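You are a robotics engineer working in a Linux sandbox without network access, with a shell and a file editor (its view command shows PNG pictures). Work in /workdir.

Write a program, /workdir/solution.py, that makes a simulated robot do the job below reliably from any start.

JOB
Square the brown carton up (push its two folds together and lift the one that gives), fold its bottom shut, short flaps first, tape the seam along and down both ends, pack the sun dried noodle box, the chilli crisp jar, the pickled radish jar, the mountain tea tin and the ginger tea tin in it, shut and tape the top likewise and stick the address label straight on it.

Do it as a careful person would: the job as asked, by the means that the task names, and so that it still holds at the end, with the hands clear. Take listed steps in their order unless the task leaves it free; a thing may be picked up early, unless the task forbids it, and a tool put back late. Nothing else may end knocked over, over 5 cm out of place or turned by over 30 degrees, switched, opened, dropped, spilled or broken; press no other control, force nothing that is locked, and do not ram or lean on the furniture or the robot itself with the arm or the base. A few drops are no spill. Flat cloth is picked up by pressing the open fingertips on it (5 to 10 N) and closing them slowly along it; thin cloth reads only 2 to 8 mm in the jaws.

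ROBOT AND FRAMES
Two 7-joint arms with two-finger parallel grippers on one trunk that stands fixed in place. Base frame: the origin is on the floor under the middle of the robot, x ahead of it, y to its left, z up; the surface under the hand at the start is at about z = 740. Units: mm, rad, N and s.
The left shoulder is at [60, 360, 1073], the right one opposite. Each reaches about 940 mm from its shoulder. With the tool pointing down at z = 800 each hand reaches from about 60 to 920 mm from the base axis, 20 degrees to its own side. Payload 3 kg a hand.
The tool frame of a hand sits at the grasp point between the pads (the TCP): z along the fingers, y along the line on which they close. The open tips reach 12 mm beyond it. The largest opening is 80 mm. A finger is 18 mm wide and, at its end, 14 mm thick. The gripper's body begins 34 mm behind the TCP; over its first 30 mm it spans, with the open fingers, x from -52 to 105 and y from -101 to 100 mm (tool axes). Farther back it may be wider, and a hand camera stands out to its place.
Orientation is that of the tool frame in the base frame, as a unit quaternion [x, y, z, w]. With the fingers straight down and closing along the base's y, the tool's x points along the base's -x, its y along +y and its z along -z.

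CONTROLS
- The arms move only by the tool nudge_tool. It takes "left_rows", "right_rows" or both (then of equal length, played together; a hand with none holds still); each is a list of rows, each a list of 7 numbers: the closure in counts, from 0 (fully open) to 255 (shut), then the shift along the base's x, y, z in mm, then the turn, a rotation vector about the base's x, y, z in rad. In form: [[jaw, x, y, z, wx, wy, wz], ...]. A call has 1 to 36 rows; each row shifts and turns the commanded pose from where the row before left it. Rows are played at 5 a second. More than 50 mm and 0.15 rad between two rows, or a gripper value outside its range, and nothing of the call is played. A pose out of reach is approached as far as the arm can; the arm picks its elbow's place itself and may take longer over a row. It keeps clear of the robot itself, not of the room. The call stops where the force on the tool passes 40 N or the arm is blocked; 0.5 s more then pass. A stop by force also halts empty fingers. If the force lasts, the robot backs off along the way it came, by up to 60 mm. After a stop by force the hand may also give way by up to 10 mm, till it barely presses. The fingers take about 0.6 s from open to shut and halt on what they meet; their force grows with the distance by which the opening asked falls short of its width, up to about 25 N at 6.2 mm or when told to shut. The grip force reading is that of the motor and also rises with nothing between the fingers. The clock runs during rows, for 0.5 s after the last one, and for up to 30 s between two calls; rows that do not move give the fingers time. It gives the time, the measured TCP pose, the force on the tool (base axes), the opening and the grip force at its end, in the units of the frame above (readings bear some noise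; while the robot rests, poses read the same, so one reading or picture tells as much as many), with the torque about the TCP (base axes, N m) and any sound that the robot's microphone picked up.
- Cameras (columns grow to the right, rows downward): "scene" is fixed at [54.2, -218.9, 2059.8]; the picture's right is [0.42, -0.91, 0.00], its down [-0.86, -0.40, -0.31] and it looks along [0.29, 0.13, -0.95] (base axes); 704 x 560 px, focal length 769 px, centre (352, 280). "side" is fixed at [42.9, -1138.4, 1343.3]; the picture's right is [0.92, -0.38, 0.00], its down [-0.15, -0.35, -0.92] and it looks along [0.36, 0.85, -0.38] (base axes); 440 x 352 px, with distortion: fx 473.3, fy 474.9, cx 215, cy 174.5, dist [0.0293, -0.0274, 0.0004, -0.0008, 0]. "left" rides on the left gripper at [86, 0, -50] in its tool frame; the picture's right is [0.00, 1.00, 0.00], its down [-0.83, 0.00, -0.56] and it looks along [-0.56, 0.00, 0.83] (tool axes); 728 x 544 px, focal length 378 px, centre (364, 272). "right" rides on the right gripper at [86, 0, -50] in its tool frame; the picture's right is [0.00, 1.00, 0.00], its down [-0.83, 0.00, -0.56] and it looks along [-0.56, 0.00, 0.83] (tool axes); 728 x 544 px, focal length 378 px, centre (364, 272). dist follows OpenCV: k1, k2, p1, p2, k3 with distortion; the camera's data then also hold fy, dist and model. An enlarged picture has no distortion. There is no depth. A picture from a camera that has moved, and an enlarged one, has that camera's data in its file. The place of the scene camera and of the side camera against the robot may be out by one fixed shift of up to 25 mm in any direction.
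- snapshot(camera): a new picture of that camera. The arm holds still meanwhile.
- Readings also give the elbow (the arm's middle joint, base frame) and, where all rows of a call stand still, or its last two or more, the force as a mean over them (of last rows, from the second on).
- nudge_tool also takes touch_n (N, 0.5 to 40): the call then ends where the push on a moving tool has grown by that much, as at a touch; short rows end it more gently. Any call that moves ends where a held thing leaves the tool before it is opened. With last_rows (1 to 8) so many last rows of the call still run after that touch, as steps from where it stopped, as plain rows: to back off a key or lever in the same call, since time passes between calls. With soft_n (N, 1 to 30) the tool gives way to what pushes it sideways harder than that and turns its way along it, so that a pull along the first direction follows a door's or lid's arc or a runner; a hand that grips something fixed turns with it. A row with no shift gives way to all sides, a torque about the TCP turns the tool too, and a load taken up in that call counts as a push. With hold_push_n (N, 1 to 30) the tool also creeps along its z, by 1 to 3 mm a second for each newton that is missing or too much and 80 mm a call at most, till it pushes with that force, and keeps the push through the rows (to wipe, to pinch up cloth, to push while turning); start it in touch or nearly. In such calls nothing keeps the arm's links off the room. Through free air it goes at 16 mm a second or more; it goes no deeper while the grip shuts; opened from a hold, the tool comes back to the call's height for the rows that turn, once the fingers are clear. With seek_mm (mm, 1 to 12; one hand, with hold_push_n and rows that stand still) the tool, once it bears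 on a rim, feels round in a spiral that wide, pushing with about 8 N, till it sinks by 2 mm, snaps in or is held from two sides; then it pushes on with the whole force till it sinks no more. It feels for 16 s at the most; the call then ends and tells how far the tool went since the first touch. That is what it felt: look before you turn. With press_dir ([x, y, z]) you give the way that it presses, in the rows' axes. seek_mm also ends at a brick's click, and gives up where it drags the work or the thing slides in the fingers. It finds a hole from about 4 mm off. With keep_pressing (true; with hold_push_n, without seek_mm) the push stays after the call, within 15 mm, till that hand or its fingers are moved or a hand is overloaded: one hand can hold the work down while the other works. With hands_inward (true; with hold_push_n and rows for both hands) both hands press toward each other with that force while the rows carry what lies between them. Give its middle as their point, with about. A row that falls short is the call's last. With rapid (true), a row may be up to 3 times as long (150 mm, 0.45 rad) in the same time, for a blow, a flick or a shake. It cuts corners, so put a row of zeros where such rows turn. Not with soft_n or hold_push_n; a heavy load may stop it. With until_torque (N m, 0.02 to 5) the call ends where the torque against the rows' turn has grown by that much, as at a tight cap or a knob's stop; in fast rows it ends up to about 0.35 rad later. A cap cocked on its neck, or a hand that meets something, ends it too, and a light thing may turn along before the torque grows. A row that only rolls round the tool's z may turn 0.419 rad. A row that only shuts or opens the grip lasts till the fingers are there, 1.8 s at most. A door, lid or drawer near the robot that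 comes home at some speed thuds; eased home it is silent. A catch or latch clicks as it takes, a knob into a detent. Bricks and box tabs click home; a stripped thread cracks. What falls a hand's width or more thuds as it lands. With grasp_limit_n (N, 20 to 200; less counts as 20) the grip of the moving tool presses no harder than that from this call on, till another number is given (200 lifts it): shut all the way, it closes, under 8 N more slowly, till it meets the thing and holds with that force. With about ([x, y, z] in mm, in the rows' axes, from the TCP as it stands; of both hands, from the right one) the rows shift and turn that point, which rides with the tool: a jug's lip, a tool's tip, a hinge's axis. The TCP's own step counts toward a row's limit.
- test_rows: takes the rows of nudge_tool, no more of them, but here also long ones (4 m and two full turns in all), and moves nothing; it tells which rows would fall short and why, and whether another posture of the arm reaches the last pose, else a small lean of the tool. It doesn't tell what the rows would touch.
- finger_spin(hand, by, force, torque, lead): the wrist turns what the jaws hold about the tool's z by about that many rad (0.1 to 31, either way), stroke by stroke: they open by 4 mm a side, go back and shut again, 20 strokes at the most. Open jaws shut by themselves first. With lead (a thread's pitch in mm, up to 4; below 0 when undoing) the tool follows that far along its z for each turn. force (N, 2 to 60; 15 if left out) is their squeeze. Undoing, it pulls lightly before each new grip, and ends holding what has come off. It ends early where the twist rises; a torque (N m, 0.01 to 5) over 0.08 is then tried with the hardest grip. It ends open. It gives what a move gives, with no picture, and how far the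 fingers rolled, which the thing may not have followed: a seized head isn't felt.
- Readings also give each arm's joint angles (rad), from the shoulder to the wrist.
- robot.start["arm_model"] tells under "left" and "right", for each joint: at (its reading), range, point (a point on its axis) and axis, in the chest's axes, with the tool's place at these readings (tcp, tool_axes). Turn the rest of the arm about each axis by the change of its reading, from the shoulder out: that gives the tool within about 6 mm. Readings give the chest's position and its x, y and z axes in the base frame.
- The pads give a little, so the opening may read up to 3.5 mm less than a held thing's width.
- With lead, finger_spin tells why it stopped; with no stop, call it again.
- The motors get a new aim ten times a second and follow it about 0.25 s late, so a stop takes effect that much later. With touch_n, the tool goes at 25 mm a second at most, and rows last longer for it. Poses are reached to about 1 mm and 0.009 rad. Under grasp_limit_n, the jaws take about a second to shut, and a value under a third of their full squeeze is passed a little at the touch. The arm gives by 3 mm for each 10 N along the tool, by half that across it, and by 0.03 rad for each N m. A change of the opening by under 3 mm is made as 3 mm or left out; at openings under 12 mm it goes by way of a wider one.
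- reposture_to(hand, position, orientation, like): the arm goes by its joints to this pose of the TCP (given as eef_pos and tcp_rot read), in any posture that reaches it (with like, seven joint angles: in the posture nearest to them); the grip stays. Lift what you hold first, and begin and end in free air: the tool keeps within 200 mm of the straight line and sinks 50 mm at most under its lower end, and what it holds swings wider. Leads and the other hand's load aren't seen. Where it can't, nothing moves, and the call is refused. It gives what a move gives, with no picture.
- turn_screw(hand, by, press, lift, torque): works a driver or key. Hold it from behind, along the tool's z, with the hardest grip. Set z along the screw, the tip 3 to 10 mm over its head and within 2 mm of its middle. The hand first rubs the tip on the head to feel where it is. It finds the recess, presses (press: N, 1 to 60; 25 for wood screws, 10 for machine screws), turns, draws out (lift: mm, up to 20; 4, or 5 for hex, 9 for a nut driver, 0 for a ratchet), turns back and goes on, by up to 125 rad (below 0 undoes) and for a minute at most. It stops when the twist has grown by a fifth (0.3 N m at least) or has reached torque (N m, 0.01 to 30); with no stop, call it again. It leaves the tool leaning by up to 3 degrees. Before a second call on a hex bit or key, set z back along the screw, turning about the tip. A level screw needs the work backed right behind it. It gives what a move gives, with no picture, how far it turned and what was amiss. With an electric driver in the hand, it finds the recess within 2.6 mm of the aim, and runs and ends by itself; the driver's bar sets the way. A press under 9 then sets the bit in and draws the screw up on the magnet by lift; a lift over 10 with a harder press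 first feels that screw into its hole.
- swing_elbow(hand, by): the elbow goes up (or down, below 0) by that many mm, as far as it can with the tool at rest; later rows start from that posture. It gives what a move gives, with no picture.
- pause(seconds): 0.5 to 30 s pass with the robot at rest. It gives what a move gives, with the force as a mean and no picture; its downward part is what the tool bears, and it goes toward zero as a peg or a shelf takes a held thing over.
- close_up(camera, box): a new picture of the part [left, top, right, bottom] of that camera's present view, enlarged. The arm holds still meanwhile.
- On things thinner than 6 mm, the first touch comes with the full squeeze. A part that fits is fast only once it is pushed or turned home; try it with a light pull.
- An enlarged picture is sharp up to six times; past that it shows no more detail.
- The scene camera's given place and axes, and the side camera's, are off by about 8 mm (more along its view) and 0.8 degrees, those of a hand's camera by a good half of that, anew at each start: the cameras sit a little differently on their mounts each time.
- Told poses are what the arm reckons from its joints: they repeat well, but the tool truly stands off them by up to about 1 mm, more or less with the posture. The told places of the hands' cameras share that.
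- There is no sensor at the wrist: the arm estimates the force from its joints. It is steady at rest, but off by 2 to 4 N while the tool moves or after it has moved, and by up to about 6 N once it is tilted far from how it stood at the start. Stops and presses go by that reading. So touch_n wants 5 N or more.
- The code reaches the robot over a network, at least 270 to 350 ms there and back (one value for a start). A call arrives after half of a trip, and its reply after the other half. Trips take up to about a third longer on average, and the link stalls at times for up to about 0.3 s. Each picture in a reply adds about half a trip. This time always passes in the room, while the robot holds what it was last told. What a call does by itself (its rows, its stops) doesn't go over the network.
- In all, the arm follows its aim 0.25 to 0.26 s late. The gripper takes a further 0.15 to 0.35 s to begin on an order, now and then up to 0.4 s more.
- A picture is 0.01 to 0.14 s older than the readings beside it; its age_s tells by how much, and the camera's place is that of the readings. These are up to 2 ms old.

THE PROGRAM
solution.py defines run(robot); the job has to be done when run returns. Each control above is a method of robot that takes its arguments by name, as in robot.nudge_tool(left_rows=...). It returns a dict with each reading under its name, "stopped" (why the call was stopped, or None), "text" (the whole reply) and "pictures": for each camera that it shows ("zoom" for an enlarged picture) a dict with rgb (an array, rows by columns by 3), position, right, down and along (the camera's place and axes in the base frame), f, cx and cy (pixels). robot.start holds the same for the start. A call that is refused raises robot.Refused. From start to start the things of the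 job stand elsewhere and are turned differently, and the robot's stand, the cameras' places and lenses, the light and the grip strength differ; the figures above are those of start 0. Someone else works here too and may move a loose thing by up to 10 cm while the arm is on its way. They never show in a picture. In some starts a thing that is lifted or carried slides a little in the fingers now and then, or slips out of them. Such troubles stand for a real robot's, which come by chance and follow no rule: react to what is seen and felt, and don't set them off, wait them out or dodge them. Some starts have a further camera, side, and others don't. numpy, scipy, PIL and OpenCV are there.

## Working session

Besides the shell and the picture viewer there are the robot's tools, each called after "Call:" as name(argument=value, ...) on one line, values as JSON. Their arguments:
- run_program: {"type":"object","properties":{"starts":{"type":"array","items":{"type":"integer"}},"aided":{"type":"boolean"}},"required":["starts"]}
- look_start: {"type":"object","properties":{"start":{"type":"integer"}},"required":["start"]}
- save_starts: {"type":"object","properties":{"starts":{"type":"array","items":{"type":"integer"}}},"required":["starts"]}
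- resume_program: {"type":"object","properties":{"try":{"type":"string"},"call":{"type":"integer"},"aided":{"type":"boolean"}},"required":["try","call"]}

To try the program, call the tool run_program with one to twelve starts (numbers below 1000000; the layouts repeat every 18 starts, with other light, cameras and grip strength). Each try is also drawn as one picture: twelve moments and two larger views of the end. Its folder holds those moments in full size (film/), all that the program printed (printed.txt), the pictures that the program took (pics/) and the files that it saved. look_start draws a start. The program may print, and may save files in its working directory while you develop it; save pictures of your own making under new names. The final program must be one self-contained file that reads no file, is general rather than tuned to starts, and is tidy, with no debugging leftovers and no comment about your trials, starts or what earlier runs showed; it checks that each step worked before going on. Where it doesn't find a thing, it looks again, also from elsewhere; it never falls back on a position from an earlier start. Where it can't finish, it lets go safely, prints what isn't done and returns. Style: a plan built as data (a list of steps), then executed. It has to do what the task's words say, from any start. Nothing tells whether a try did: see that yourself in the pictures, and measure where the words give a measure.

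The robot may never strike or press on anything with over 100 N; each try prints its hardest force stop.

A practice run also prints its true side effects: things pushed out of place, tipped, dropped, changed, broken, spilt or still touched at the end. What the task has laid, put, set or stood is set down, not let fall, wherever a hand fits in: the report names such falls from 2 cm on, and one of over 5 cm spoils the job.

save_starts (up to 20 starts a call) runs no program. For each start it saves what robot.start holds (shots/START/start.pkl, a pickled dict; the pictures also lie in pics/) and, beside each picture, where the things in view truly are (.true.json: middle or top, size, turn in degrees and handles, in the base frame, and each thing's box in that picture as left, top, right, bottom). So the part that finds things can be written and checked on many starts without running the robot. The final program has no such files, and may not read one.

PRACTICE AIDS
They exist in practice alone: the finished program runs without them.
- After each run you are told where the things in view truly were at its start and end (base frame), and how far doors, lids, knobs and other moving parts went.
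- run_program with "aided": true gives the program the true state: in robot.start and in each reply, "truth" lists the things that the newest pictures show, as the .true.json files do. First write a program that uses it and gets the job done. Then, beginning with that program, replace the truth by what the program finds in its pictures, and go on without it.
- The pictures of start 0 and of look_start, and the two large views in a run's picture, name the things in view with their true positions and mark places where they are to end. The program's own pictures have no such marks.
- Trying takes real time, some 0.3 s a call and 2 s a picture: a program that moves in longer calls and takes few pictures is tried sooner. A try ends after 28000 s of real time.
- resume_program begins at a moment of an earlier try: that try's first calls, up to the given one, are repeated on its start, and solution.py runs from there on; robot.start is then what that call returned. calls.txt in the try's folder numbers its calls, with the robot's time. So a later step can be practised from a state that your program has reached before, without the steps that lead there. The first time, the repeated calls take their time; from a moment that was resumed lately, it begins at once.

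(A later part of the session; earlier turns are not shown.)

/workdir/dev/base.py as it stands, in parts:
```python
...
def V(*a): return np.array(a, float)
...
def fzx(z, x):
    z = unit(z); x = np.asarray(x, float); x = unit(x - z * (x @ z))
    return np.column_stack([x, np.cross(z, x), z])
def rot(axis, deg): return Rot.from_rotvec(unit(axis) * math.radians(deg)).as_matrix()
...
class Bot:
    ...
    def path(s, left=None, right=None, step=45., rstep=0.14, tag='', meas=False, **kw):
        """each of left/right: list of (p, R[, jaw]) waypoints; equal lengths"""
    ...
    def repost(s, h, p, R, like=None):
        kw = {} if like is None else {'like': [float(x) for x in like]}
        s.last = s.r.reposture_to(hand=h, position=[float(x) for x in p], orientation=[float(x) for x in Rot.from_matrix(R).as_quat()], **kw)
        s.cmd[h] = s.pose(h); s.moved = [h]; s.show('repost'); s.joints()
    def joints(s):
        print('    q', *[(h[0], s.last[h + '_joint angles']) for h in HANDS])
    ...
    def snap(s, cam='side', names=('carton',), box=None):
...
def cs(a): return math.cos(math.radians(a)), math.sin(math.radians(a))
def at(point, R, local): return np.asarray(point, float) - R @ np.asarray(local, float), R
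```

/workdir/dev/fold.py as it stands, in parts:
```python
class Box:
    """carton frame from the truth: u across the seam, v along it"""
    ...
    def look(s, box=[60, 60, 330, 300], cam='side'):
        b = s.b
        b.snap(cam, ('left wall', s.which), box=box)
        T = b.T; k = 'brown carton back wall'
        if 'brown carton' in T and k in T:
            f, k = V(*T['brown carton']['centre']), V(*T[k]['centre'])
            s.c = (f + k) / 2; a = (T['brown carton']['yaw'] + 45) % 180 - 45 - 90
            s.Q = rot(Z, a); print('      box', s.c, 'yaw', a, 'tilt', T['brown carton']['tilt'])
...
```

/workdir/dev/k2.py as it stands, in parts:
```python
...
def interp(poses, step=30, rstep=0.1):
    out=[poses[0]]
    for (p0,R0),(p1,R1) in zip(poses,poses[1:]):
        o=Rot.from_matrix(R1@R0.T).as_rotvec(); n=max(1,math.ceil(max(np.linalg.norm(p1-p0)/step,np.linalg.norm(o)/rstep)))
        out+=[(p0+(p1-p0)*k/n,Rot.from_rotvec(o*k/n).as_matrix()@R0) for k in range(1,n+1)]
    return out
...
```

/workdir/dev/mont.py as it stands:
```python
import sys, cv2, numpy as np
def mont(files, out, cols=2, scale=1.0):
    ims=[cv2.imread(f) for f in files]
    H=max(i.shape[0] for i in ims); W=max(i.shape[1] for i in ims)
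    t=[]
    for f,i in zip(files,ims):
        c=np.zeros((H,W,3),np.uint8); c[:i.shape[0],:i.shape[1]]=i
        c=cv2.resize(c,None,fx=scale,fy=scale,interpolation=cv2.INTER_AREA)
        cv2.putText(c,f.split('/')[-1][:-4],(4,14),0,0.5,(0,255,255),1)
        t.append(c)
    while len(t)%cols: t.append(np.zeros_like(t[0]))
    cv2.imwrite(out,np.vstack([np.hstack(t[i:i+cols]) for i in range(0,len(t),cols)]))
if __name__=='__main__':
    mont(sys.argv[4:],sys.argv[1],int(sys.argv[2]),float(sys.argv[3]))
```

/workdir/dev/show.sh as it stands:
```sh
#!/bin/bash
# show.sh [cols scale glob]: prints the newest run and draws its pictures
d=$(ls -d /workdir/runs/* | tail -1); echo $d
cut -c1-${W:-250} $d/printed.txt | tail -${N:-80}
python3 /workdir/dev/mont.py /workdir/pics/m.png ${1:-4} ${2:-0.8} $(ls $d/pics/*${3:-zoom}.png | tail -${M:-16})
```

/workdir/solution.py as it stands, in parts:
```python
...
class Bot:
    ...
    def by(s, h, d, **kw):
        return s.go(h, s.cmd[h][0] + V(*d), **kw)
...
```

Call:
resume_program(try="033_start11", call=84, aided=true)

```text
start 11: the program ran to its end; ended at 202 s after 25 calls; force stops 2, the hardest at 58 N; side effects: gp carton back bottom is still touched; gp carton front bottom is still touched; picture: runs/034_start11/film.png
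truly, at the start (base frame, mm): brown carton middle [378.0, -52.0, 742.0], turned -90.0 degrees; sun dried noodle box middle [630.0, -45.0, 760.0], turned -90.0 degrees; brown carton inside top [336.0, -52.0, 813.0], turned -90.0 degrees; chilli crisp jar middle [311.0, 208.0, 772.0], turned -33.0 degrees; pickled radish jar middle [332.0, 110.0, 772.0], turned 99.0 degrees; mountain tea tin middle [460.0, 184.0, 774.0], turned -88.0 degrees; ginger tea tin middle [518.0, 116.0, 774.0], turned -79.0 degrees; address label middle [625.0, 143.0, 815.0], turned -86.0 degrees; carton leaflet middle [774.0, -150.0, 873.0], turned -90.0 degrees; brown carton back top flap middle [462.0, -192.0, 751.0], turned to 0.0 degrees (shut 90.0, open 0.0); red tape gun middle [500.0, -369.0, 769.0], turned 7.0 degrees; brown carton right top flap middle [458.0, -222.0, 744.0], turned to -0.0 degrees (shut 90.0, open 0.0); brown carton front top flap middle [461.0, -52.0, 742.0], turned to 0.0 degrees (shut 90.0, open 0.0); brown carton left top flap middle [457.0, -22.0, 748.0], turned to 0.0 degrees (shut 90.0, open 0.0); brown carton back wall middle [378.0, -192.0, 751.0], turned to 178.0 degrees (shut 90.0, open 0.0); brown carton right wall middle [378.0, -222.0, 744.0], turned to 2.0 degrees (shut 90.0, open 0.0)
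truly, at the end (base frame, mm): brown carton middle [519.0, -117.0, 859.0], turned -91.0 degrees; sun dried noodle box middle [691.0, -39.0, 760.0], turned -88.0 degrees; brown carton inside top [591.0, -118.0, 902.0], turned -91.0 degrees; chilli crisp jar middle [311.0, 208.0, 772.0], turned -33.0 degrees; pickled radish jar middle [371.0, 225.0, 772.0], turned 99.0 degrees; mountain tea tin middle [442.0, 225.0, 774.0], turned -90.0 degrees; ginger tea tin middle [505.0, 225.0, 774.0], turned -90.0 degrees; address label middle [625.0, 143.0, 815.0], turned -86.0 degrees; brown carton front bottom flap middle [522.0, -117.0, 943.0], turned to 5.1 degrees (shut 90.0, open 0.0); brown carton back bottom flap middle [659.0, -120.0, 944.0], turned to 5.8 degrees (shut 90.0, open 0.0); brown carton right bottom flap middle [589.0, -189.0, 920.0], turned to 63.0 degrees (shut 90.0, open 0.0); brown carton back wall middle [663.0, -120.0, 860.0], turned to 90.3 degrees (shut 90.0, open 0.0); brown carton left bottom flap middle [592.0, -47.0, 922.0], turned to 59.1 degrees (shut 90.0, open 0.0); brown carton right wall middle [589.0, -220.0, 859.0], turned to 89.7 degrees (shut 90.0, open 0.0); brown carton front top flap middle [520.0, -117.0, 775.0], turned to 0.5 degrees (shut 90.0, open 0.0); brown carton left wall middle [594.0, -17.0, 859.0], turned to 89.7 degrees (shut 90.0, open 0.0)
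truly, parts that move: brown carton back top flap turns from 90 (shut) to 0 (open) degrees: 0 at the start, 0 to 1.9 on the way, 1.3 at the end; brown carton right top flap turns from 90 (shut) to 0 (open) degrees: -0 at the start, -0 to -0 on the way, 0 at the end; brown carton front top flap turns from 90 (shut) to 0 (open) degrees: 0 at the start, 0 to 1 on the way, 0.5 at the end; brown carton left top flap turns from 90 (shut) to 0 (open) degrees: 0 at the start, 0 to 0 on the way, -0 at the end; brown carton back wall turns from 90 (shut) to 0 (open) degrees: 178 at the start, 90.1 to 178 on the way, 90.3 at the end; brown carton right wall turns from 90 (shut) to 0 (open) degrees: 2 at the start, 2 to 89.9 on the way, 89.7 at the end; brown carton back bottom flap turns from 90 (shut) to 0 (open) degrees: -0.3 at the start, -7.2 to 7.9 on the way, 5.8 at the end; brown carton right bottom flap turns from 90 (shut) to 0 (open) degrees: 0 at the start, 0 to 115.3 on the way, 63 at the end
1. ] w80.2 
 t 175.5 | r [ 516.2 -118.6  918.1] F[2.3 1.  2.9] w79.8 
   SNAP C back bottom -1.2; C front bottom 0.1; C left bottom 89.4; C left wall 88.3; C right bottom 89.5
      box [ 485.5 -117.5  859. ] yaw -1.0 tilt 90
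repost t 180.9 | l [ 337.   -15.5 1030.8] F[ 1.3  1.1 -0.6] w0.0 
    q ('l', [0.033, -0.574, 1.031, 2.679, -0.705, 0.408, 1.689]) ('r', [1.183, 0.18, -0.693, 2.332, 0.183, 0.682, -2.756])
 t 182.6 | l [ 394.3 -115.9  970.2] F[-0.9 -0.1 -1. ] w0.0 
    q ('l', [-0.766, -0.607, 1.778, 2.332, -0.632, 0.323, 1.737]) ('r', [1.183, 0.182, -0.691, 2.33, 0.187, 0.682, -2.758])
 t 185.9 | l [ 443.1 -117.4  958.7] F[-4.5  0.3  0.2] w0.0 
   SNAP C back bottom 0.5; C front bottom 9.0; C left bottom 89.8; C left wall 87.5; C right bottom 89.9
      box [ 523.  -116.5  859.5] yaw -1.0 tilt 91
 t 188.3 | l [ 452.2 -119.5  960.1] F[-22.1   0.1  -1.2] w0.0 
    >> left hand out of reach, approached as far as the arm can: row 3 (row 3: the arm would meet the other arm; short by 7.0 mm and 0.0 rad)
    off left [-39.9  -3.5  18.8] 0.008
   SNAP C back bottom 7.9; C front bottom 1.6; C left bottom 89.2; C left wall 87.5; C right bottom 89.4
      box [ 537.5 -118.5  860. ] yaw -1.0 tilt 91
 t 191.4 | r [ 646.3 -119.7 1029.8] F[-0.5 -1.1  1.2] w0.0 
 t 194.7 | l [ 516.4 -115.3  925.6] F[-2.7  0.6  2.6] w0.0 
    off left [7.9 2.7 0.5] 0.009
   SNAP C back bottom 0.9; C front bottom 2.4; C left bottom 59.1; C left wall 88.1; C right bottom 62.9
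      box [ 604.5 -119.   860. ] yaw 7.0 tilt 92
 t 196.7 | r [ 688.1 -108.9  975.3] F[1.  0.9 1. ] w0.0 
 t 199.6 | r [ 667.6 -115.3  973.6] F[ 2.9 -0.3 -0.1] w0.0 stopped in row 11 (right hand): the force on the tool passed its limit at 44 N (the readings are from after the stop); the commanded pose is now the measured one
    off right [25.4  0.3 50.3] 0.036
   SNAP C back bottom 5.8; C front bottom 3.1; C left bottom 59.1; C left wall 89.7; C right bottom 63.0
      box [ 591.  -117.   859.5] yaw -1.0 tilt 90
 t 201.5 | l [ 504.2 -127.2  933.9] F[-3.7  0.8 -1.5] w0.0 | r [ 667.  -118.1  974.2] F[ 3.9 -1.5  1.8] w0.0 stopped in row 3 (right hand): the force on the tool passed its limit at 58 N (the readings are from after the stop); the commanded pose is now the measured one
    off left [  32.3  -62.3 -125.6] 0.026
    off right [  16.9   49.9 -105.3] 0.055
   SNAP C back bottom 5.8; C front bottom 5.1; C left bottom 59.1; C left wall 89.7; C right bottom 63.0
      box [ 591.  -118.5  859.5] yaw -1.0 tilt 90
```

```bash
cd /workdir; N=75 dev/show.sh 4 0.7 | head -40
```

```text
/workdir/runs/034_start11
   SNAP C back bottom -1.5; C front bottom 0.1; C left bottom -0.0; C left wall 89.9; C right bottom 63.0
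      box [ 484.5 -116.   859. ] yaw -2.0 tilt 90
 t 160.4 | r [ 483.7 -114.8 1059.7] F[ 0.9 -0.8  1.6] w0.0 
    q ('l', [-1.689, 0.222, 2.037, 2.103, -0.138, 1.309, -1.15]) ('r', [1.199, -0.202, -0.648, 2.283, -0.147, 1.025, -2.475])
 t 162.1 | r [515.1 -10.5 990.5] F[-1.   0.2  1.4] w0.0 
 t 163.6 | r [515.9  -9.9 986.4] F[-0.9  0.9  7.6] w0.0 
    off right [-0.3  1.1  3.4] 0.004
 t 168.1 | r [513.3 -82.7 896.6] F[-1.3  0.4  7.5] w0.0 
   SNAP C back bottom -1.3; C front bottom 0.1; C left bottom 112.7; C right bottom 68.8
 t 171.2 | r [ 513.5  -62.3 1038.1] F[-0.4 -0.8  0.9] w0.0 
   SNAP C back bottom -1.2; C front bottom 0.1; C left bottom 59.2; C left wall 88.3; C right bottom 63.0
      box [ 485.  -118.5  859. ] yaw -1.0 tilt 90
 t 173.5 | r [ 516.3 -118.9  959.3] F[ 0.5 -1.5  1. ] w80.2 
 t 175.5 | r [ 516.2 -118.6  918.1] F[2.3 1.  2.9] w79.8 
   SNAP C back bottom -1.2; C front bottom 0.1; C left bottom 89.4; C left wall 88.3; C right bottom 89.5
      box [ 485.5 -117.5  859. ] yaw -1.0 tilt 90
repost t 180.9 | l [ 337.   -15.5 1030.8] F[ 1.3  1.1 -0.6] w0.0 
    q ('l', [0.033, -0.574, 1.031, 2.679, -0.705, 0.408, 1.689]) ('r', [1.183, 0.18, -0.693, 2.332, 0.183, 0.682, -2.756])
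 t 182.6 | l [ 394.3 -115.9  970.2] F[-0.9 -0.1 -1. ] w0.0 
    q ('l', [-0.766, -0.607, 1.778, 2.332, -0.632, 0.323, 1.737]) ('r', [1.183, 0.182, -0.691, 2.33, 0.187, 0.682, -2.758])
 t 185.9 | l [ 443.1 -117.4  958.7] F[-4.5  0.3  0.2] w0.0 
   SNAP C back bottom 0.5; C front bottom 9.0; C left bottom 89.8; C left wall 87.5; C right bottom 89.9
      box [ 523.  -116.5  859.5] yaw -1.0 tilt 91
 t 188.3 | l [ 452.2 -119.5  960.1] F[-22.1   0.1  -1.2] w0.0 
    >> left hand out of reach, approached as far as the arm can: row 3 (row 3: the arm would meet the other arm; short by 7.0 mm and 0.0 rad)
    off left [-39.9  -3.5  18.8] 0.008
   SNAP C back bottom 7.9; C front bottom 1.6; C left bottom 89.2; C left wall 87.5; C right bottom 89.4
      box [ 537.5 -118.5  860. ] yaw -1.0 tilt 91
 t 191.4 | r [ 646.3 -119.7 1029.8] F[-0.5 -1.1  1.2] w0.0 
 t 194.7 | l [ 516.4 -115.3  925.6] F[-2.7  0.6  2.6] w0.0 
    off left [7.9 2.7 0.5] 0.009
   SNAP C back bottom 0.9; C front bottom 2.4; C left bottom 59.1; C left wall 88.1; C right bottom 62.9
      box [ 604.5 -119.   860. ] yaw 7.0 tilt 92
 t 196.7 | r [ 688.1 -108.9  975.3] F[1.  0.9 1. ] w0.0 
 t 199.6 | r [ 667.6 -115.3  973.6] F[ 2.9 -0.3 -0.1] w0.0 stopped in row 11 (right hand): the force on the tool passed its limit at 44 N (the readings are from after the stop); the commanded pose is now the measured one
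    off right [25.4  0.3 50.3] 0.036
   SNAP C back bottom 5.8; C front bottom 3.1; C left bottom 59.1; C left wall 89.7; C right bottom 63.0
      box [ 591.  -117.   859.5] yaw -1.0 tilt 90
 t 201.5 | l [ 504.2 -127.2  933.9] F[-3.7  0.8 -1.5] w0.0 | r [ 667.  -118.1  974.2] F[ 3.9 -1.5  1.8] w0.0 stopped in row 3 (right hand): the force on the tool passed its limit at 58 N (the readings are from after the stop); the commanded pose is n
```

View /workdir/pics/m.png

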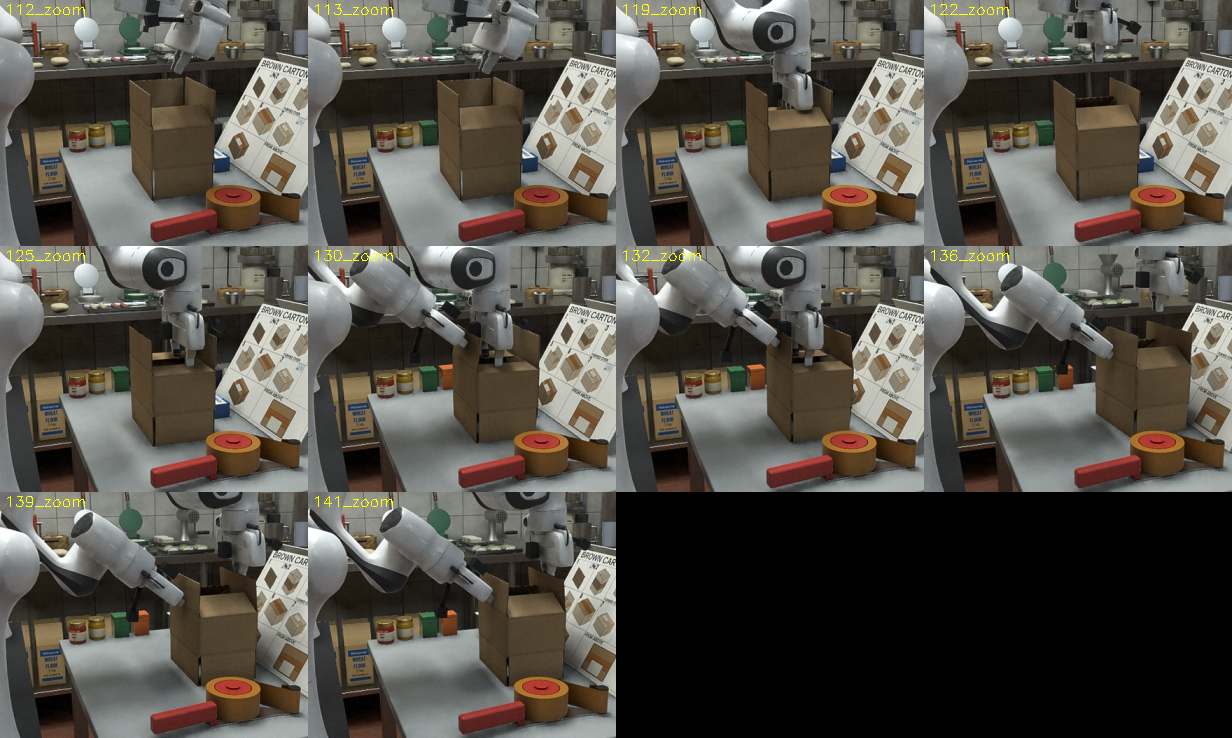

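```bash
cd /workdir; tail -28 runs/034_start11/calls.txt | head -14; cat >> dev/fold.py <<'EOF'
def long_flap(b, B, side, R, k, v=0, a0=0, amax=90, pre=3, h='right', look=()):
    def P(a, pre):
        c, s = cs(a)
        return at(B.P(side * (70 - 71 * s + 4 * c - 2 + 6 * s), v, 48 + 71 * c + 4 * s - pre), R, k)
    b.path(**{h: [P(a0, -40) + (255,), P(a0, -4)]})
    b.path(**{h: [P(a0, pre)]}, step=3)
    for a1 in list(look) + [amax]:
        b.path(**{h: [P(a, pre * min(1, (95 - a) / 20)) for a in np.linspace(a0, a1, 2 + int((a1 - a0) / 6))[1:]]}, step=8, tag=str(a1)); a0 = a1
        b.snap('side', (B.which, 'left wall'), box=[60, 60, 330, 300]); print('      ', b.T['brown carton']['centre'])
    return P
EOF
cat dev/base.py dev/fold.py > solution.py; cat >> solution.py <<'EOF'
def run(robot):
    b = Bot(robot); B = Box(b, 'bottom')
    R = B.Q @ fzx(-Z, -Y)
    b.path(right=[(B.P(0, 0, 200), R)], rstep=0.14); b.joints()
    P = long_flap(b, B, -1, R, [0, 0, 12], look=(8, 16, 30, 50, 70))
    b.path(right=[P(a, 0) for a in (75, 60, 45, 30)] + [P(30, -50)], step=15); B.look()
EOF
```

```text
82 152.6 s nudge_tool
83 153.9 s nudge_tool
84 154.2 s close_up
85 154.8 s close_up
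86 160.4 s nudge_tool
87 162.1 s nudge_tool
88 163.6 s nudge_tool
89 168.1 s nudge_tool
90 168.4 s close_up
91 171.2 s nudge_tool
92 171.6 s close_up
93 173.5 s nudge_tool
94 175.5 s nudge_tool
95 175.8 s close_up
```

```bash
cd /workdir; tail -8 solution.py; ls runs | tail -3
```

```text
        b.snap('side', (B.which, 'left wall'), box=[60, 60, 330, 300]); print('      ', b.T['brown carton']['centre'])
    return P
def run(robot):
    b = Bot(robot); B = Box(b, 'bottom')
    R = B.Q @ fzx(-Z, -Y)
    b.path(right=[(B.P(0, 0, 200), R)], rstep=0.14); b.joints()
    P = long_flap(b, B, -1, R, [0, 0, 12], look=(8, 16, 30, 50, 70))
    b.path(right=[P(a, 0) for a in (75, 60, 45, 30)] + [P(30, -50)], step=15); B.look()
032_start11
033_start11
034_start11
```

Call:
resume_program(try="034_start11", call=91, aided=true)

```text
start 11: the program ran to its end; ended at 192 s after 18 calls; force stops 4, the hardest at 57 N; side effects: gp carton front bottom is still touched; picture: runs/035_start11/film.png
truly, at the start (base frame, mm): brown carton middle [378.0, -52.0, 742.0], turned -90.0 degrees; sun dried noodle box middle [630.0, -45.0, 760.0], turned -90.0 degrees; brown carton inside top [336.0, -52.0, 813.0], turned -90.0 degrees; chilli crisp jar middle [311.0, 208.0, 772.0], turned -33.0 degrees; pickled radish jar middle [332.0, 110.0, 772.0], turned 99.0 degrees; mountain tea tin middle [460.0, 184.0, 774.0], turned -88.0 degrees; ginger tea tin middle [518.0, 116.0, 774.0], turned -79.0 degrees; address label middle [625.0, 143.0, 815.0], turned -86.0 degrees; carton leaflet middle [774.0, -150.0, 873.0], turned -90.0 degrees; brown carton back top flap middle [462.0, -192.0, 751.0], turned to 0.0 degrees (shut 90.0, open 0.0); red tape gun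 middle [500.0, -369.0, 769.0], turned 7.0 degrees; brown carton right top flap middle [458.0, -222.0, 744.0], turned to -0.0 degrees (shut 90.0, open 0.0); brown carton front top flap middle [461.0, -52.0, 742.0], turned to 0.0 degrees (shut 90.0, open 0.0); brown carton left top flap middle [457.0, -22.0, 748.0], turned to 0.0 degrees (shut 90.0, open 0.0); brown carton back wall middle [378.0, -192.0, 751.0], turned to 178.0 degrees (shut 90.0, open 0.0); brown carton right wall middle [378.0, -222.0, 744.0], turned to 2.0 degrees (shut 90.0, open 0.0)
truly, at the end (base frame, mm): brown carton middle [481.0, -110.0, 858.0], turned -91.0 degrees; sun dried noodle box middle [660.0, -46.0, 760.0], turned -91.0 degrees; brown carton inside top [552.0, -112.0, 900.0], turned -91.0 degrees; chilli crisp jar middle [311.0, 208.0, 772.0], turned -33.0 degrees; pickled radish jar middle [371.0, 225.0, 772.0], turned 99.0 degrees; mountain tea tin middle [442.0, 225.0, 774.0], turned -90.0 degrees; ginger tea tin middle [505.0, 225.0, 774.0], turned -90.0 degrees; address label middle [625.0, 143.0, 815.0], turned -86.0 degrees; brown carton front bottom flap middle [477.0, -110.0, 941.0], turned to -4.1 degrees (shut 90.0, open 0.0); brown carton left bottom flap middle [552.0, -43.0, 921.0], turned to 59.1 degrees (shut 90.0, open 0.0); brown carton right bottom flap middle [552.0, -184.0, 919.0], turned to 62.9 degrees (shut 90.0, open 0.0); brown carton back bottom flap middle [624.0, -118.0, 943.0], turned to -1.2 degrees (shut 90.0, open 0.0); brown carton left wall middle [554.0, -12.0, 858.0], turned to 87.9 degrees (shut 90.0, open 0.0); brown carton right wall middle [551.0, -216.0, 858.0], turned to 87.9 degrees (shut 90.0, open 0.0); brown carton back wall middle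 [624.0, -118.0, 859.0], turned to 92.1 degrees (shut 90.0, open 0.0); brown carton front top flap middle [473.0, -110.0, 775.0], turned to -13.4 degrees (shut 90.0, open 0.0)
truly, parts that move: brown carton back top flap turns from 90 (shut) to 0 (open) degrees: 0 at the start, 0 to 1.9 on the way, 1.9 at the end; brown carton right top flap turns from 90 (shut) to 0 (open) degrees: -0 at the start, -0 to -0 on the way, 0 at the end; brown carton front top flap turns from 90 (shut) to 0 (open) degrees: 0 at the start, -14.6 to 0.9 on the way, -13.4 at the end; brown carton left top flap turns from 90 (shut) to 0 (open) degrees: 0 at the start, 0 to 0 on the way, -0 at the end; brown carton back wall turns from 90 (shut) to 0 (open) degrees: 178 at the start, 89.9 to 178 on the way, 92.1 at the end; brown carton right wall turns from 90 (shut) to 0 (open) degrees: 2 at the start, 2 to 90.1 on the way, 87.9 at the end; brown carton right bottom flap turns from 90 (shut) to 0 (open) degrees: 63 at the start, 62.9 to 68.8 on the way, 62.9 at the end; brown carton front bottom flap turns from 90 (shut) to 0 (open) degrees: 0.1 at the start, -4.3 to 5.9 on the way, -4.1 at the end
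194, -0.595, 2.285, -0.124, 1.021, -0.941])
 t 176.7 | r [ 412.4 -117.3  993.3] F[ 0.2 -1.6  0.9] w0.0 
 t 178.1 | r [ 413.4 -116.9  990.5] F[-0.1 -2.   7.2] w0.0 
    off right [0.4 0.3 3.5] 0.004
8 t 179.4 | r [ 422.4 -117.3  990.3] F[-2.8 -1.1  8.6] w0.0 
    off right [0.3 0.1 3.4] 0.004
   SNAP C back bottom -1.2; C front bottom 3.1; C left bottom 59.2; C left wall 88.5; C right bottom 63.0
       [419.0, -115.0, 859.0]
16 t 181.2 | r [ 430.6 -117.1  989.7] F[-4.5 -2.7 10.9] w0.0 
    off right [-0.5  0.5  4.3] 0.004
   SNAP C back bottom -1.2; C front bottom 5.6; C left bottom 59.3; C left wall 89.9; C right bottom 63.0
       [424.0, -115.0, 859.0]
30 t 183.2 | r [ 445.8 -117.3  987.8] F[-6.1 -4.6 21.1] w0.0 
    off right [-0.2  0.5  8.3] 0.004
   SNAP C back bottom -1.2; C front bottom 5.9; C left bottom 59.3; C left wall 90.1; C right bottom 63.0
       [439.0, -115.0, 857.0]
50 t 185.4 | r [ 459.7 -115.4  990.1] F[ 0.6 -2.8 10.1] w0.0 stopped in row 4 (right hand): the force on the tool passed its limit at 48 N (the readings are from after the stop); the commanded pose is now the measured one
    off right [-4.5  2.7 25.4] 0.009
   SNAP C back bottom -1.2; C front bottom 0.3; C left bottom 59.2; C left wall 89.6; C right bottom 62.9
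       [456.0, -113.0, 859.0]
70 t 187.5 | r [ 469.1 -114.1  989.9] F[ 0.5 -0.2 10.4] w0.0 stopped in row 4 (right hand): the force on the tool passed its limit at 57 N (the readings are from after the stop); the commanded pose is now the measured one
    off right [-7.6  4.3 45.9] 0.015
   SNAP C back bottom -1.2; C front bottom -1.2; C left bottom 59.1; C left wall 89.2; C right bottom 62.9
       [466.0, -112.0, 859.0]
90 t 189.7 | r [ 475.9 -113.1  983.4] F[0.6 2.5 8.6] w0.0 stopped in row 5 (right hand): the force on the tool passed its limit at 47 N (the readings are from after the stop); the commanded pose is now the measured one
    off right [-6.1  5.3 61.1] 0.024
   SNAP C back bottom -1.2; C front bottom -3.2; C left bottom 59.1; C left wall 88.4; C right bottom 62.9
       [475.0, -111.0, 859.0]
 t 191.5 | r [ 479.8 -112.6  981.7] F[ 2.9 -2.9 10. ] w0.0 stopped in row 3 (right hand): the force on the tool passed its limit at 45 N (the readings are from after the stop); the commanded pose is now the measured one
    off right [ 33.8   5.2 -50.8] 0.032
   SNAP C back bottom -1.2; C front bottom -4.2; C left bottom 59.1; C left wall 87.9; C right bottom 62.9
      box [ 552.5 -114.   858.5] yaw -1.0 tilt 89
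```

```bash
cd /workdir; N=75 dev/show.sh 4 0.7 | head -12
```

```text
/workdir/runs/035_start11
   SNAP C back bottom -1.2; C front bottom 0.1; C left bottom 59.2; C left wall 88.3; C right bottom 63.0
      box [ 485.  -118.5  859. ] yaw -1.0 tilt 90
 t 175.1 | r [ 485.3 -118.6 1058.2] F[-0.8 -1.1  0.3] w0.0 
    q ('l', [-1.688, 0.223, 2.035, 2.103, -0.14, 1.309, -1.148]) ('r', [1.133, -0.194, -0.595, 2.285, -0.124, 1.021, -0.941])
 t 176.7 | r [ 412.4 -117.3  993.3] F[ 0.2 -1.6  0.9] w0.0 
 t 178.1 | r [ 413.4 -116.9  990.5] F[-0.1 -2.   7.2] w0.0 
    off right [0.4 0.3 3.5] 0.004
8 t 179.4 | r [ 422.4 -117.3  990.3] F[-2.8 -1.1  8.6] w0.0 
    off right [0.3 0.1 3.4] 0.004
   SNAP C back bottom -1.2; C front bottom 3.1; C left bottom 59.2; C left wall 88.5; C right bottom 63.0
       [419.0, -115.0, 859.0]
```

View /workdir/pics/m.png

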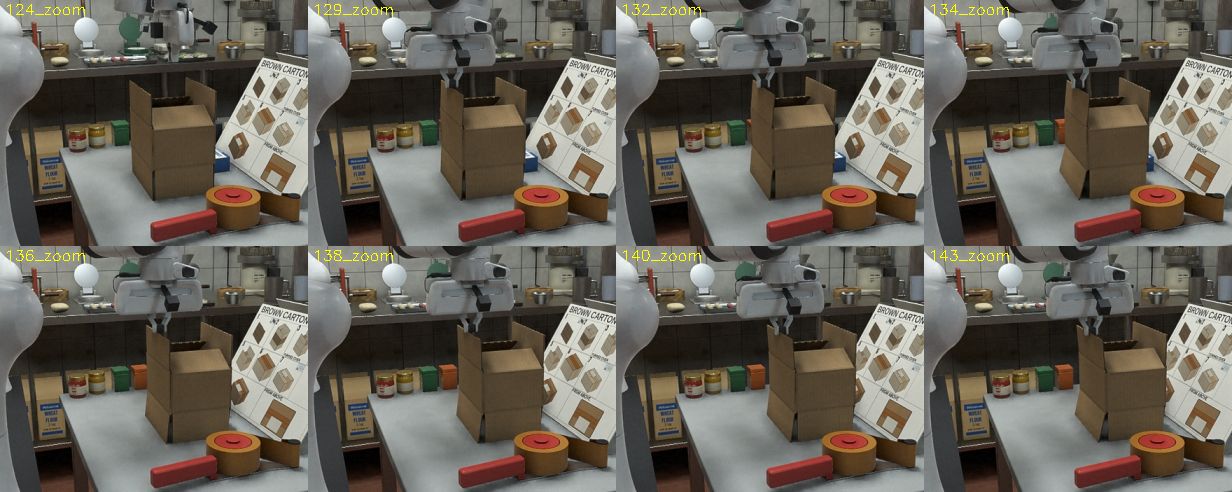

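```bash
cd /workdir; cat dev/base.py dev/fold.py > solution.py; cat >> solution.py <<'EOF'
def run(robot):
    b = Bot(robot); b.jaw['right'] = 0; B = Box(b, 'bottom')
    RH = B.Q @ fzx(-Z, X)
    b.path(right=[(B.P(34, -6, 52), RH)], step=5)
    RF = B.Q @ rot(X, -25) @ rot(Y, -12) @ fzx(-Z, -X)
    k = min((V(0, 13, 12), V(0, -13, 12)), key=lambda k: (RF @ k)[2])
    def F(a, pre, v=88):
        c, s = cs(a)
        return at(B.P(-(70 - 71 * s + 4 * c - 2 + 5 * s), v, 48 + 71 * c + 4 * s - pre), RF, k)
    b.repost('left', F(0, -70)[0] + V(-30, 30, 0), RF, [0.17, 0.16, 0.08, 2.2, 0, 1.1, 0.26])
    b.path(left=[F(0, -30) + (255,), F(0, -4)]); b.joints()
    b.path(left=[F(0, 4)], step=3)
    a0 = 0
    for a1 in (10, 20, 30, 45):
        b.path(left=[F(a, 4) for a in np.linspace(a0, a1, 4)[1:]], step=6, tag=str(a1)); a0 = a1
        b.snap('side', ('bottom', 'left wall'), box=[60, 60, 330, 300]); print('      ', b.T['brown carton']['centre'])
    b.path(right=[(B.P(40, -15, 80), RH), (B.P(45, -40, 170), RH), (B.P(90, -90, 170), RH, 255)])
    b.path(left=[F(a, np.interp(a, [45, 90], [4, 2])) for a in np.linspace(45, 90, 8)[1:]], step=8); B.look()
EOF
```

```text
(no output)
```

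Call:
resume_program(try="034_start11", call=94, aided=true)

```text
start 11: the program crashed; ended at 178 s after 3 calls; force stops 0; side effects: gp carton left bottom is still touched; gp carton right bottom is still touched; picture: runs/036_start11/film.png
truly, at the start (base frame, mm): brown carton middle [378.0, -52.0, 742.0], turned -90.0 degrees; sun dried noodle box middle [630.0, -45.0, 760.0], turned -90.0 degrees; brown carton inside top [336.0, -52.0, 813.0], turned -90.0 degrees; chilli crisp jar middle [311.0, 208.0, 772.0], turned -33.0 degrees; pickled radish jar middle [332.0, 110.0, 772.0], turned 99.0 degrees; mountain tea tin middle [460.0, 184.0, 774.0], turned -88.0 degrees; ginger tea tin middle [518.0, 116.0, 774.0], turned -79.0 degrees; address label middle [625.0, 143.0, 815.0], turned -86.0 degrees; carton leaflet middle [774.0, -150.0, 873.0], turned -90.0 degrees; brown carton back top flap middle [462.0, -192.0, 751.0], turned to 0.0 degrees (shut 90.0, open 0.0); red tape gun middle [500.0, -369.0, 769.0], turned 7.0 degrees; brown carton right top flap middle [458.0, -222.0, 744.0], turned to -0.0 degrees (shut 90.0, open 0.0); brown carton front top flap middle [461.0, -52.0, 742.0], turned to 0.0 degrees (shut 90.0, open 0.0); brown carton left top flap middle [457.0, -22.0, 748.0], turned to 0.0 degrees (shut 90.0, open 0.0); brown carton back wall middle [378.0, -192.0, 751.0], turned to 178.0 degrees (shut 90.0, open 0.0); brown carton right wall middle [378.0, -222.0, 744.0], turned to 2.0 degrees (shut 90.0, open 0.0)
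truly, at the end (base frame, mm): brown carton middle [416.0, -119.0, 859.0], turned -91.0 degrees; sun dried noodle box middle [630.0, -45.0, 760.0], turned -90.0 degrees; brown carton inside top [488.0, -120.0, 901.0], turned -91.0 degrees; chilli crisp jar middle [311.0, 208.0, 772.0], turned -33.0 degrees; pickled radish jar middle [371.0, 225.0, 772.0], turned 99.0 degrees; mountain tea tin middle [442.0, 225.0, 774.0], turned -90.0 degrees; ginger tea tin middle [505.0, 225.0, 774.0], turned -90.0 degrees; address label middle [625.0, 143.0, 815.0], turned -86.0 degrees; brown carton back bottom flap middle [561.0, -125.0, 943.0], turned to -1.2 degrees (shut 90.0, open 0.0); brown carton back wall middle [560.0, -125.0, 859.0], turned to 91.8 degrees (shut 90.0, open 0.0); brown carton right bottom flap middle [488.0, -188.0, 899.0], turned to 97.3 degrees (shut 90.0, open 0.0); brown carton left bottom flap middle [488.0, -55.0, 899.0], turned to 97.0 degrees (shut 90.0, open 0.0); brown carton front bottom flap middle [416.0, -119.0, 943.0], turned to 0.1 degrees (shut 90.0, open 0.0); brown carton right wall middle [487.0, -224.0, 859.0], turned to 88.2 degrees (shut 90.0, open 0.0); brown carton left wall middle [489.0, -20.0, 859.0], turned to 88.2 degrees (shut 90.0, open 0.0); brown carton back top flap middle [559.0, -125.0, 775.0], turned to 1.4 degrees (shut 90.0, open 0.0)
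truly, parts that move: brown carton back top flap turns from 90 (shut) to 0 (open) degrees: 0 at the start, 0 to 1.4 on the way, 1.4 at the end; brown carton right top flap turns from 90 (shut) to 0 (open) degrees: -0 at the start, -0 to -0 on the way, 0 at the end; brown carton front top flap turns from 90 (shut) to 0 (open) degrees: 0 at the start, 0 to 0 on the way, 0 at the end; brown carton left top flap turns from 90 (shut) to 0 (open) degrees: 0 at the start, 0 to 0 on the way, -0 at the end; brown carton back wall turns from 90 (shut) to 0 (open) degrees: 178 at the start, 91.7 to 178 on the way, 91.8 at the end; brown carton right wall turns from 90 (shut) to 0 (open) degrees: 2 at the start, 2 to 88.3 on the way, 88.2 at the end; brown carton left bottom flap turns from 90 (shut) to 0 (open) degrees: 59.2 at the start, 59.2 to 97 on the way, 97 at the end; brown carton back bottom flap turns from 90 (shut) to 0 (open) degrees: -1.2 at the start, -1.2 to -1.2 on the way, -1.2 at the end
   SNAP C back bottom -1.2; C front bottom 0.1; C left bottom 89.4; C left wall 88.3; C right bottom 89.5
      box [ 485.5 -117.5  859. ] yaw -1.0 tilt 90
 t 177.3 | r [ 519.1 -123.   911.3] F[-0.6  0.   4.5] w80.2 
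Traceback (most recent call last):
  File "solution.py", line 135, in run
    b.repost('left', F(0, -70)[0] + V(-30, 30, 0), RF, [0.17, 0.16, 0.08, 2.2, 0, 1.1, 0.26])
    ~~~~~~~~^^^^^^^^^^^^^^^^^^^^^^^^^^^^^^^^^^^^^^^^^^^^^^^^^^^^^^^^^^^^^^^^^^^^^^^^^^^^^^^^^
  File "solution.py", line 75, in repost
    s.last = s.r.reposture_to(hand=h, position=[float(x) for x in p], orientation=[float(x) for x in Rot.from_matrix(R).as_quat()], **kw)
             ~~~~~~~~~~~~~~~~^^^^^^^^^^^^^^^^^^^^^^^^^^^^^^^^^^^^^^^^^^^^^^^^^^^^^^^^^^^^^^^^^^^^^^^^^^^^^^^^^^^^^^^^^^^^^^^^^^^^^^^^^^^^
Refused: it found no way there; nothing moved
```

```bash
cd /workdir; N=75 dev/show.sh 4 0.7 | head -12
```

```text
/workdir/runs/036_start11
   SNAP C back bottom -1.2; C front bottom 0.1; C left bottom 89.4; C left wall 88.3; C right bottom 89.5
      box [ 485.5 -117.5  859. ] yaw -1.0 tilt 90
 t 177.3 | r [ 519.1 -123.   911.3] F[-0.6  0.   4.5] w80.2 
Traceback (most recent call last):
  File "solution.py", line 135, in run
    b.repost('left', F(0, -70)[0] + V(-30, 30, 0), RF, [0.17, 0.16, 0.08, 2.2, 0, 1.1, 0.26])
    ~~~~~~~~^^^^^^^^^^^^^^^^^^^^^^^^^^^^^^^^^^^^^^^^^^^^^^^^^^^^^^^^^^^^^^^^^^^^^^^^^^^^^^^^^
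```

View /workdir/pics/m.png

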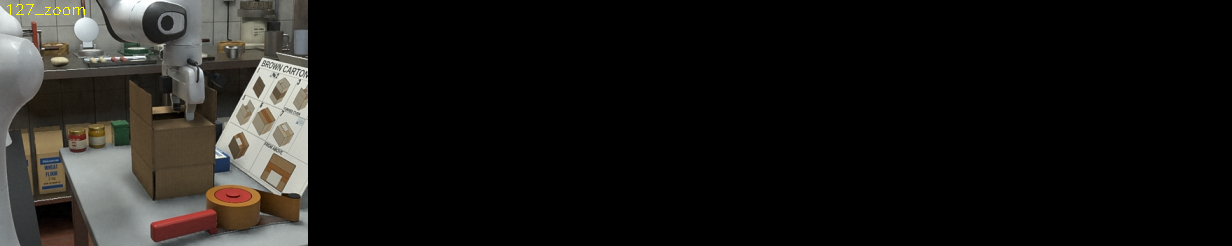

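```bash
cd /workdir; python3 - <<'EOF'
s=open('solution.py').read()
s=s.replace("b.repost('left', F(0, -70)[0] + V(-30, 30, 0), RF,","b.repost('left', V(450, 220, 1050), RF,")
s=s.replace("b.path(right=[(B.P(34, -6, 52), RH)], step=5)","b.by('right', [0, 0, -5], step=5)")
open('solution.py','w').write(s)
EOF
```

```text
(no output)
```

Call:
resume_program(try="034_start11", call=94, aided=true)

```text
start 11: the program ran to its end; ended at 201 s after 16 calls; force stops 0; side effects: gp carton left bottom is still touched; picture: runs/037_start11/film.png
truly, at the start (base frame, mm): brown carton middle [378.0, -52.0, 742.0], turned -90.0 degrees; sun dried noodle box middle [630.0, -45.0, 760.0], turned -90.0 degrees; brown carton inside top [336.0, -52.0, 813.0], turned -90.0 degrees; chilli crisp jar middle [311.0, 208.0, 772.0], turned -33.0 degrees; pickled radish jar middle [332.0, 110.0, 772.0], turned 99.0 degrees; mountain tea tin middle [460.0, 184.0, 774.0], turned -88.0 degrees; ginger tea tin middle [518.0, 116.0, 774.0], turned -79.0 degrees; address label middle [625.0, 143.0, 815.0], turned -86.0 degrees; carton leaflet middle [774.0, -150.0, 873.0], turned -90.0 degrees; brown carton back top flap middle [462.0, -192.0, 751.0], turned to 0.0 degrees (shut 90.0, open 0.0); red tape gun middle [500.0, -369.0, 769.0], turned 7.0 degrees; brown carton right top flap middle [458.0, -222.0, 744.0], turned to -0.0 degrees (shut 90.0, open 0.0); brown carton front top flap middle [461.0, -52.0, 742.0], turned to 0.0 degrees (shut 90.0, open 0.0); brown carton left top flap middle [457.0, -22.0, 748.0], turned to 0.0 degrees (shut 90.0, open 0.0); brown carton back wall middle [378.0, -192.0, 751.0], turned to 178.0 degrees (shut 90.0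, open 0.0); brown carton right wall middle [378.0, -222.0, 744.0], turned to 2.0 degrees (shut 90.0, open 0.0)
truly, at the end (base frame, mm): brown carton middle [420.0, -125.0, 859.0], turned -92.0 degrees; sun dried noodle box middle [630.0, -45.0, 760.0], turned -90.0 degrees; chilli crisp jar middle [311.0, 208.0, 772.0], turned -33.0 degrees; pickled radish jar middle [371.0, 225.0, 772.0], turned 99.0 degrees; mountain tea tin middle [442.0, 225.0, 774.0], turned -90.0 degrees; ginger tea tin middle [505.0, 225.0, 774.0], turned -90.0 degrees; address label middle [625.0, 143.0, 815.0], turned -86.0 degrees; brown carton left bottom flap middle [493.0, -59.0, 920.0], turned to 62.1 degrees (shut 90.0, open 0.0); brown carton left wall middle [495.0, -28.0, 859.0], turned to 88.0 degrees (shut 90.0, open 0.0); brown carton front bottom flap middle [420.0, -125.0, 943.0], turned to 0.1 degrees (shut 90.0, open 0.0); brown carton back bottom flap middle [564.0, -134.0, 943.0], turned to -1.2 degrees (shut 90.0, open 0.0); brown carton right bottom flap middle [490.0, -200.0, 919.0], turned to 63.0 degrees (shut 90.0, open 0.0); brown carton back wall middle [563.0, -134.0, 859.0], turned to 92.0 degrees (shut 90.0, open 0.0); brown carton left top flap middle [495.0, -28.0, 779.0], turned to -0.0 degrees (shut 90.0, open 0.0); brown carton front top flap middle [420.0, -125.0, 775.0], turned to 0.9 degrees (shut 90.0, open 0.0); brown carton right wall middle [488.0, -231.0, 859.0], turned to 88.0 degrees (shut 90.0, open 0.0)
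truly, parts that move: brown carton back top flap turns from 90 (shut) to 0 (open) degrees: 0 at the start, 0 to 1.3 on the way, 1 at the end; brown carton right top flap turns from 90 (shut) to 0 (open) degrees: -0 at the start, -0 to -0 on the way, 0 at the end; brown carton front top flap turns from 90 (shut) to 0 (open) degrees: 0 at the start, 0 to 0.9 on the way, 0.9 at the end; brown carton left top flap turns from 90 (shut) to 0 (open) degrees: 0 at the start, 0 to 0 on the way, -0 at the end; brown carton back wall turns from 90 (shut) to 0 (open) degrees: 178 at the start, 91.7 to 178 on the way, 92 at the end; brown carton right wall turns from 90 (shut) to 0 (open) degrees: 2 at the start, 2 to 88.3 on the way, 88 at the end; brown carton left bottom flap turns from 90 (shut) to 0 (open) degrees: 59.2 at the start, 59.2 to 94.6 on the way, 62.1 at the end; brown carton back bottom flap turns from 90 (shut) to 0 (open) degrees: -1.2 at the start, -1.2 to -1.2 on the way, -1.2 at the end
q ('l', [0.239, -0.515, 0.023, 2.735, 0.613, 0.684, -0.15]) ('r', [1.178, 0.192, -0.686, 2.332, 0.199, 0.674, -2.766])
 t 184.2 | l [ 426.1   56.4 1033.1] F[ 0.8 -0.9 -0.5] w0.0 
    >> left hand out of reach, approached as far as the arm can: row 4 (row 4: the arm would meet the other arm; short by 5.0 mm and 0.0 rad)
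    off left [13.7 91.4 35. ] 0.006
    q ('l', [0.386, -0.319, 0.314, 2.635, 0.689, 0.456, 0.169]) ('r', [1.176, 0.192, -0.684, 2.33, 0.197, 0.674, -2.766])
 t 186.2 | l [ 425.4   53.8 1032.2] F[-0.6  1.7 -1.1] w0.0 
    >> left hand out of reach, approached as far as the arm can: row 2 (row 2: the arm would meet the other arm; short by 3.0 mm and 0.0 rad)
    off left [13.  88.8 42.1] 0.006
10 t 187.2 | l [ 426.1   53.  1031.7] F[ 1.4  0.3 -0.7] w0.0 
    >> left hand out of reach, approached as far as the arm can: row 1 (row 1: the arm would meet the other arm; short by 5.0 mm and 0.0 rad)
    off left [ 2.1 88.2 42. ] 0.006
   SNAP C back bottom -1.2; C front bottom 0.1; C left bottom 94.6; C left wall 88.2; C right bottom 94.7
       [414.0, -114.0, 859.0]
20 t 188.9 | l [ 426.1   53.  1031.8] F[ 1.5  0.2 -0.7] w0.0 
    >> left hand out of reach, approached as far as the arm can: row 1 (row 1: the arm would meet the other arm; short by 6.0 mm and 0.0 rad)
    off left [-9.1 88.4 44.6] 0.006
   SNAP C back bottom -1.2; C front bottom 0.1; C left bottom 94.6; C left wall 88.2; C right bottom 94.7
       [414.0, -114.0, 859.0]
30 t 190.5 | l [ 426.1   53.  1031.8] F[ 1.3  0.3 -0.7] w0.0 
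    >> left hand out of reach, approached as far as the arm can: row 1 (row 1: the arm would meet the other arm; short by 6.0 mm and 0.0 rad)
    off left [-19.9  88.6  49.2] 0.006
   SNAP C back bottom -1.2; C front bottom 0.1; C left bottom 94.6; C left wall 88.2; C right bottom 94.7
       [414.0, -114.0, 859.0]
45 t 192.1 | l [ 426.1   53.  1031.8] F[ 1.5  0.3 -0.7] w0.0 
    >> left hand out of reach, approached as far as the arm can: row 1 (row 1: the arm would meet the other arm; short by 6.0 mm and 0.0 rad)
    off left [-34.2  88.9  59.6] 0.006
   SNAP C back bottom -1.2; C front bottom 0.1; C left bottom 94.6; C left wall 88.2; C right bottom 94.7
       [414.0, -114.0, 859.0]
 t 195.1 | r [ 573.7 -209.3 1028.5] F[-0.1 -0.2 -0.7] w0.0 
 t 200.2 | l [481.7 -35.9 926.4] F[ 0.1 -1.8  0.4] w0.0 
   SNAP C back bottom -1.2; C front bottom 0.1; C left bottom 62.1; C left wall 88.0; C right bottom 63.0
      box [ 491.5 -129.5  859. ] yaw -2.0 tilt 90
```

```bash
cd /workdir; N=75 dev/show.sh 4 0.7 | head -12
```

```text
/workdir/runs/037_start11
   SNAP C back bottom -1.2; C front bottom 0.1; C left bottom 89.4; C left wall 88.3; C right bottom 89.5
      box [ 485.5 -117.5  859. ] yaw -1.0 tilt 90
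 t 177.1 | r [ 516.3 -118.5  913.6] F[0.3 0.5 5. ] w79.8 
repost t 181.8 | l [ 449.9  219.8 1050. ] F[ 1.5 -1.4 -2.3] w0.0 
    q ('l', [0.239, -0.515, 0.023, 2.735, 0.613, 0.684, -0.15]) ('r', [1.178, 0.192, -0.686, 2.332, 0.199, 0.674, -2.766])
 t 184.2 | l [ 426.1   56.4 1033.1] F[ 0.8 -0.9 -0.5] w0.0 
    >> left hand out of reach, approached as far as the arm can: row 4 (row 4: the arm would meet the other arm; short by 5.0 mm and 0.0 rad)
    off left [13.7 91.4 35. ] 0.006
    q ('l', [0.386, -0.319, 0.314, 2.635, 0.689, 0.456, 0.169]) ('r', [1.176, 0.192, -0.684, 2.33, 0.197, 0.674, -2.766])
 t 186.2 | l [ 425.4   53.8 1032.2] F[-0.6  1.7 -1.1] w0.0 
    >> left hand out of reach, approached as far as the arm can: row 2 (row 2: the arm would meet the other arm; short by 3.0 mm and 0.0 rad)
```

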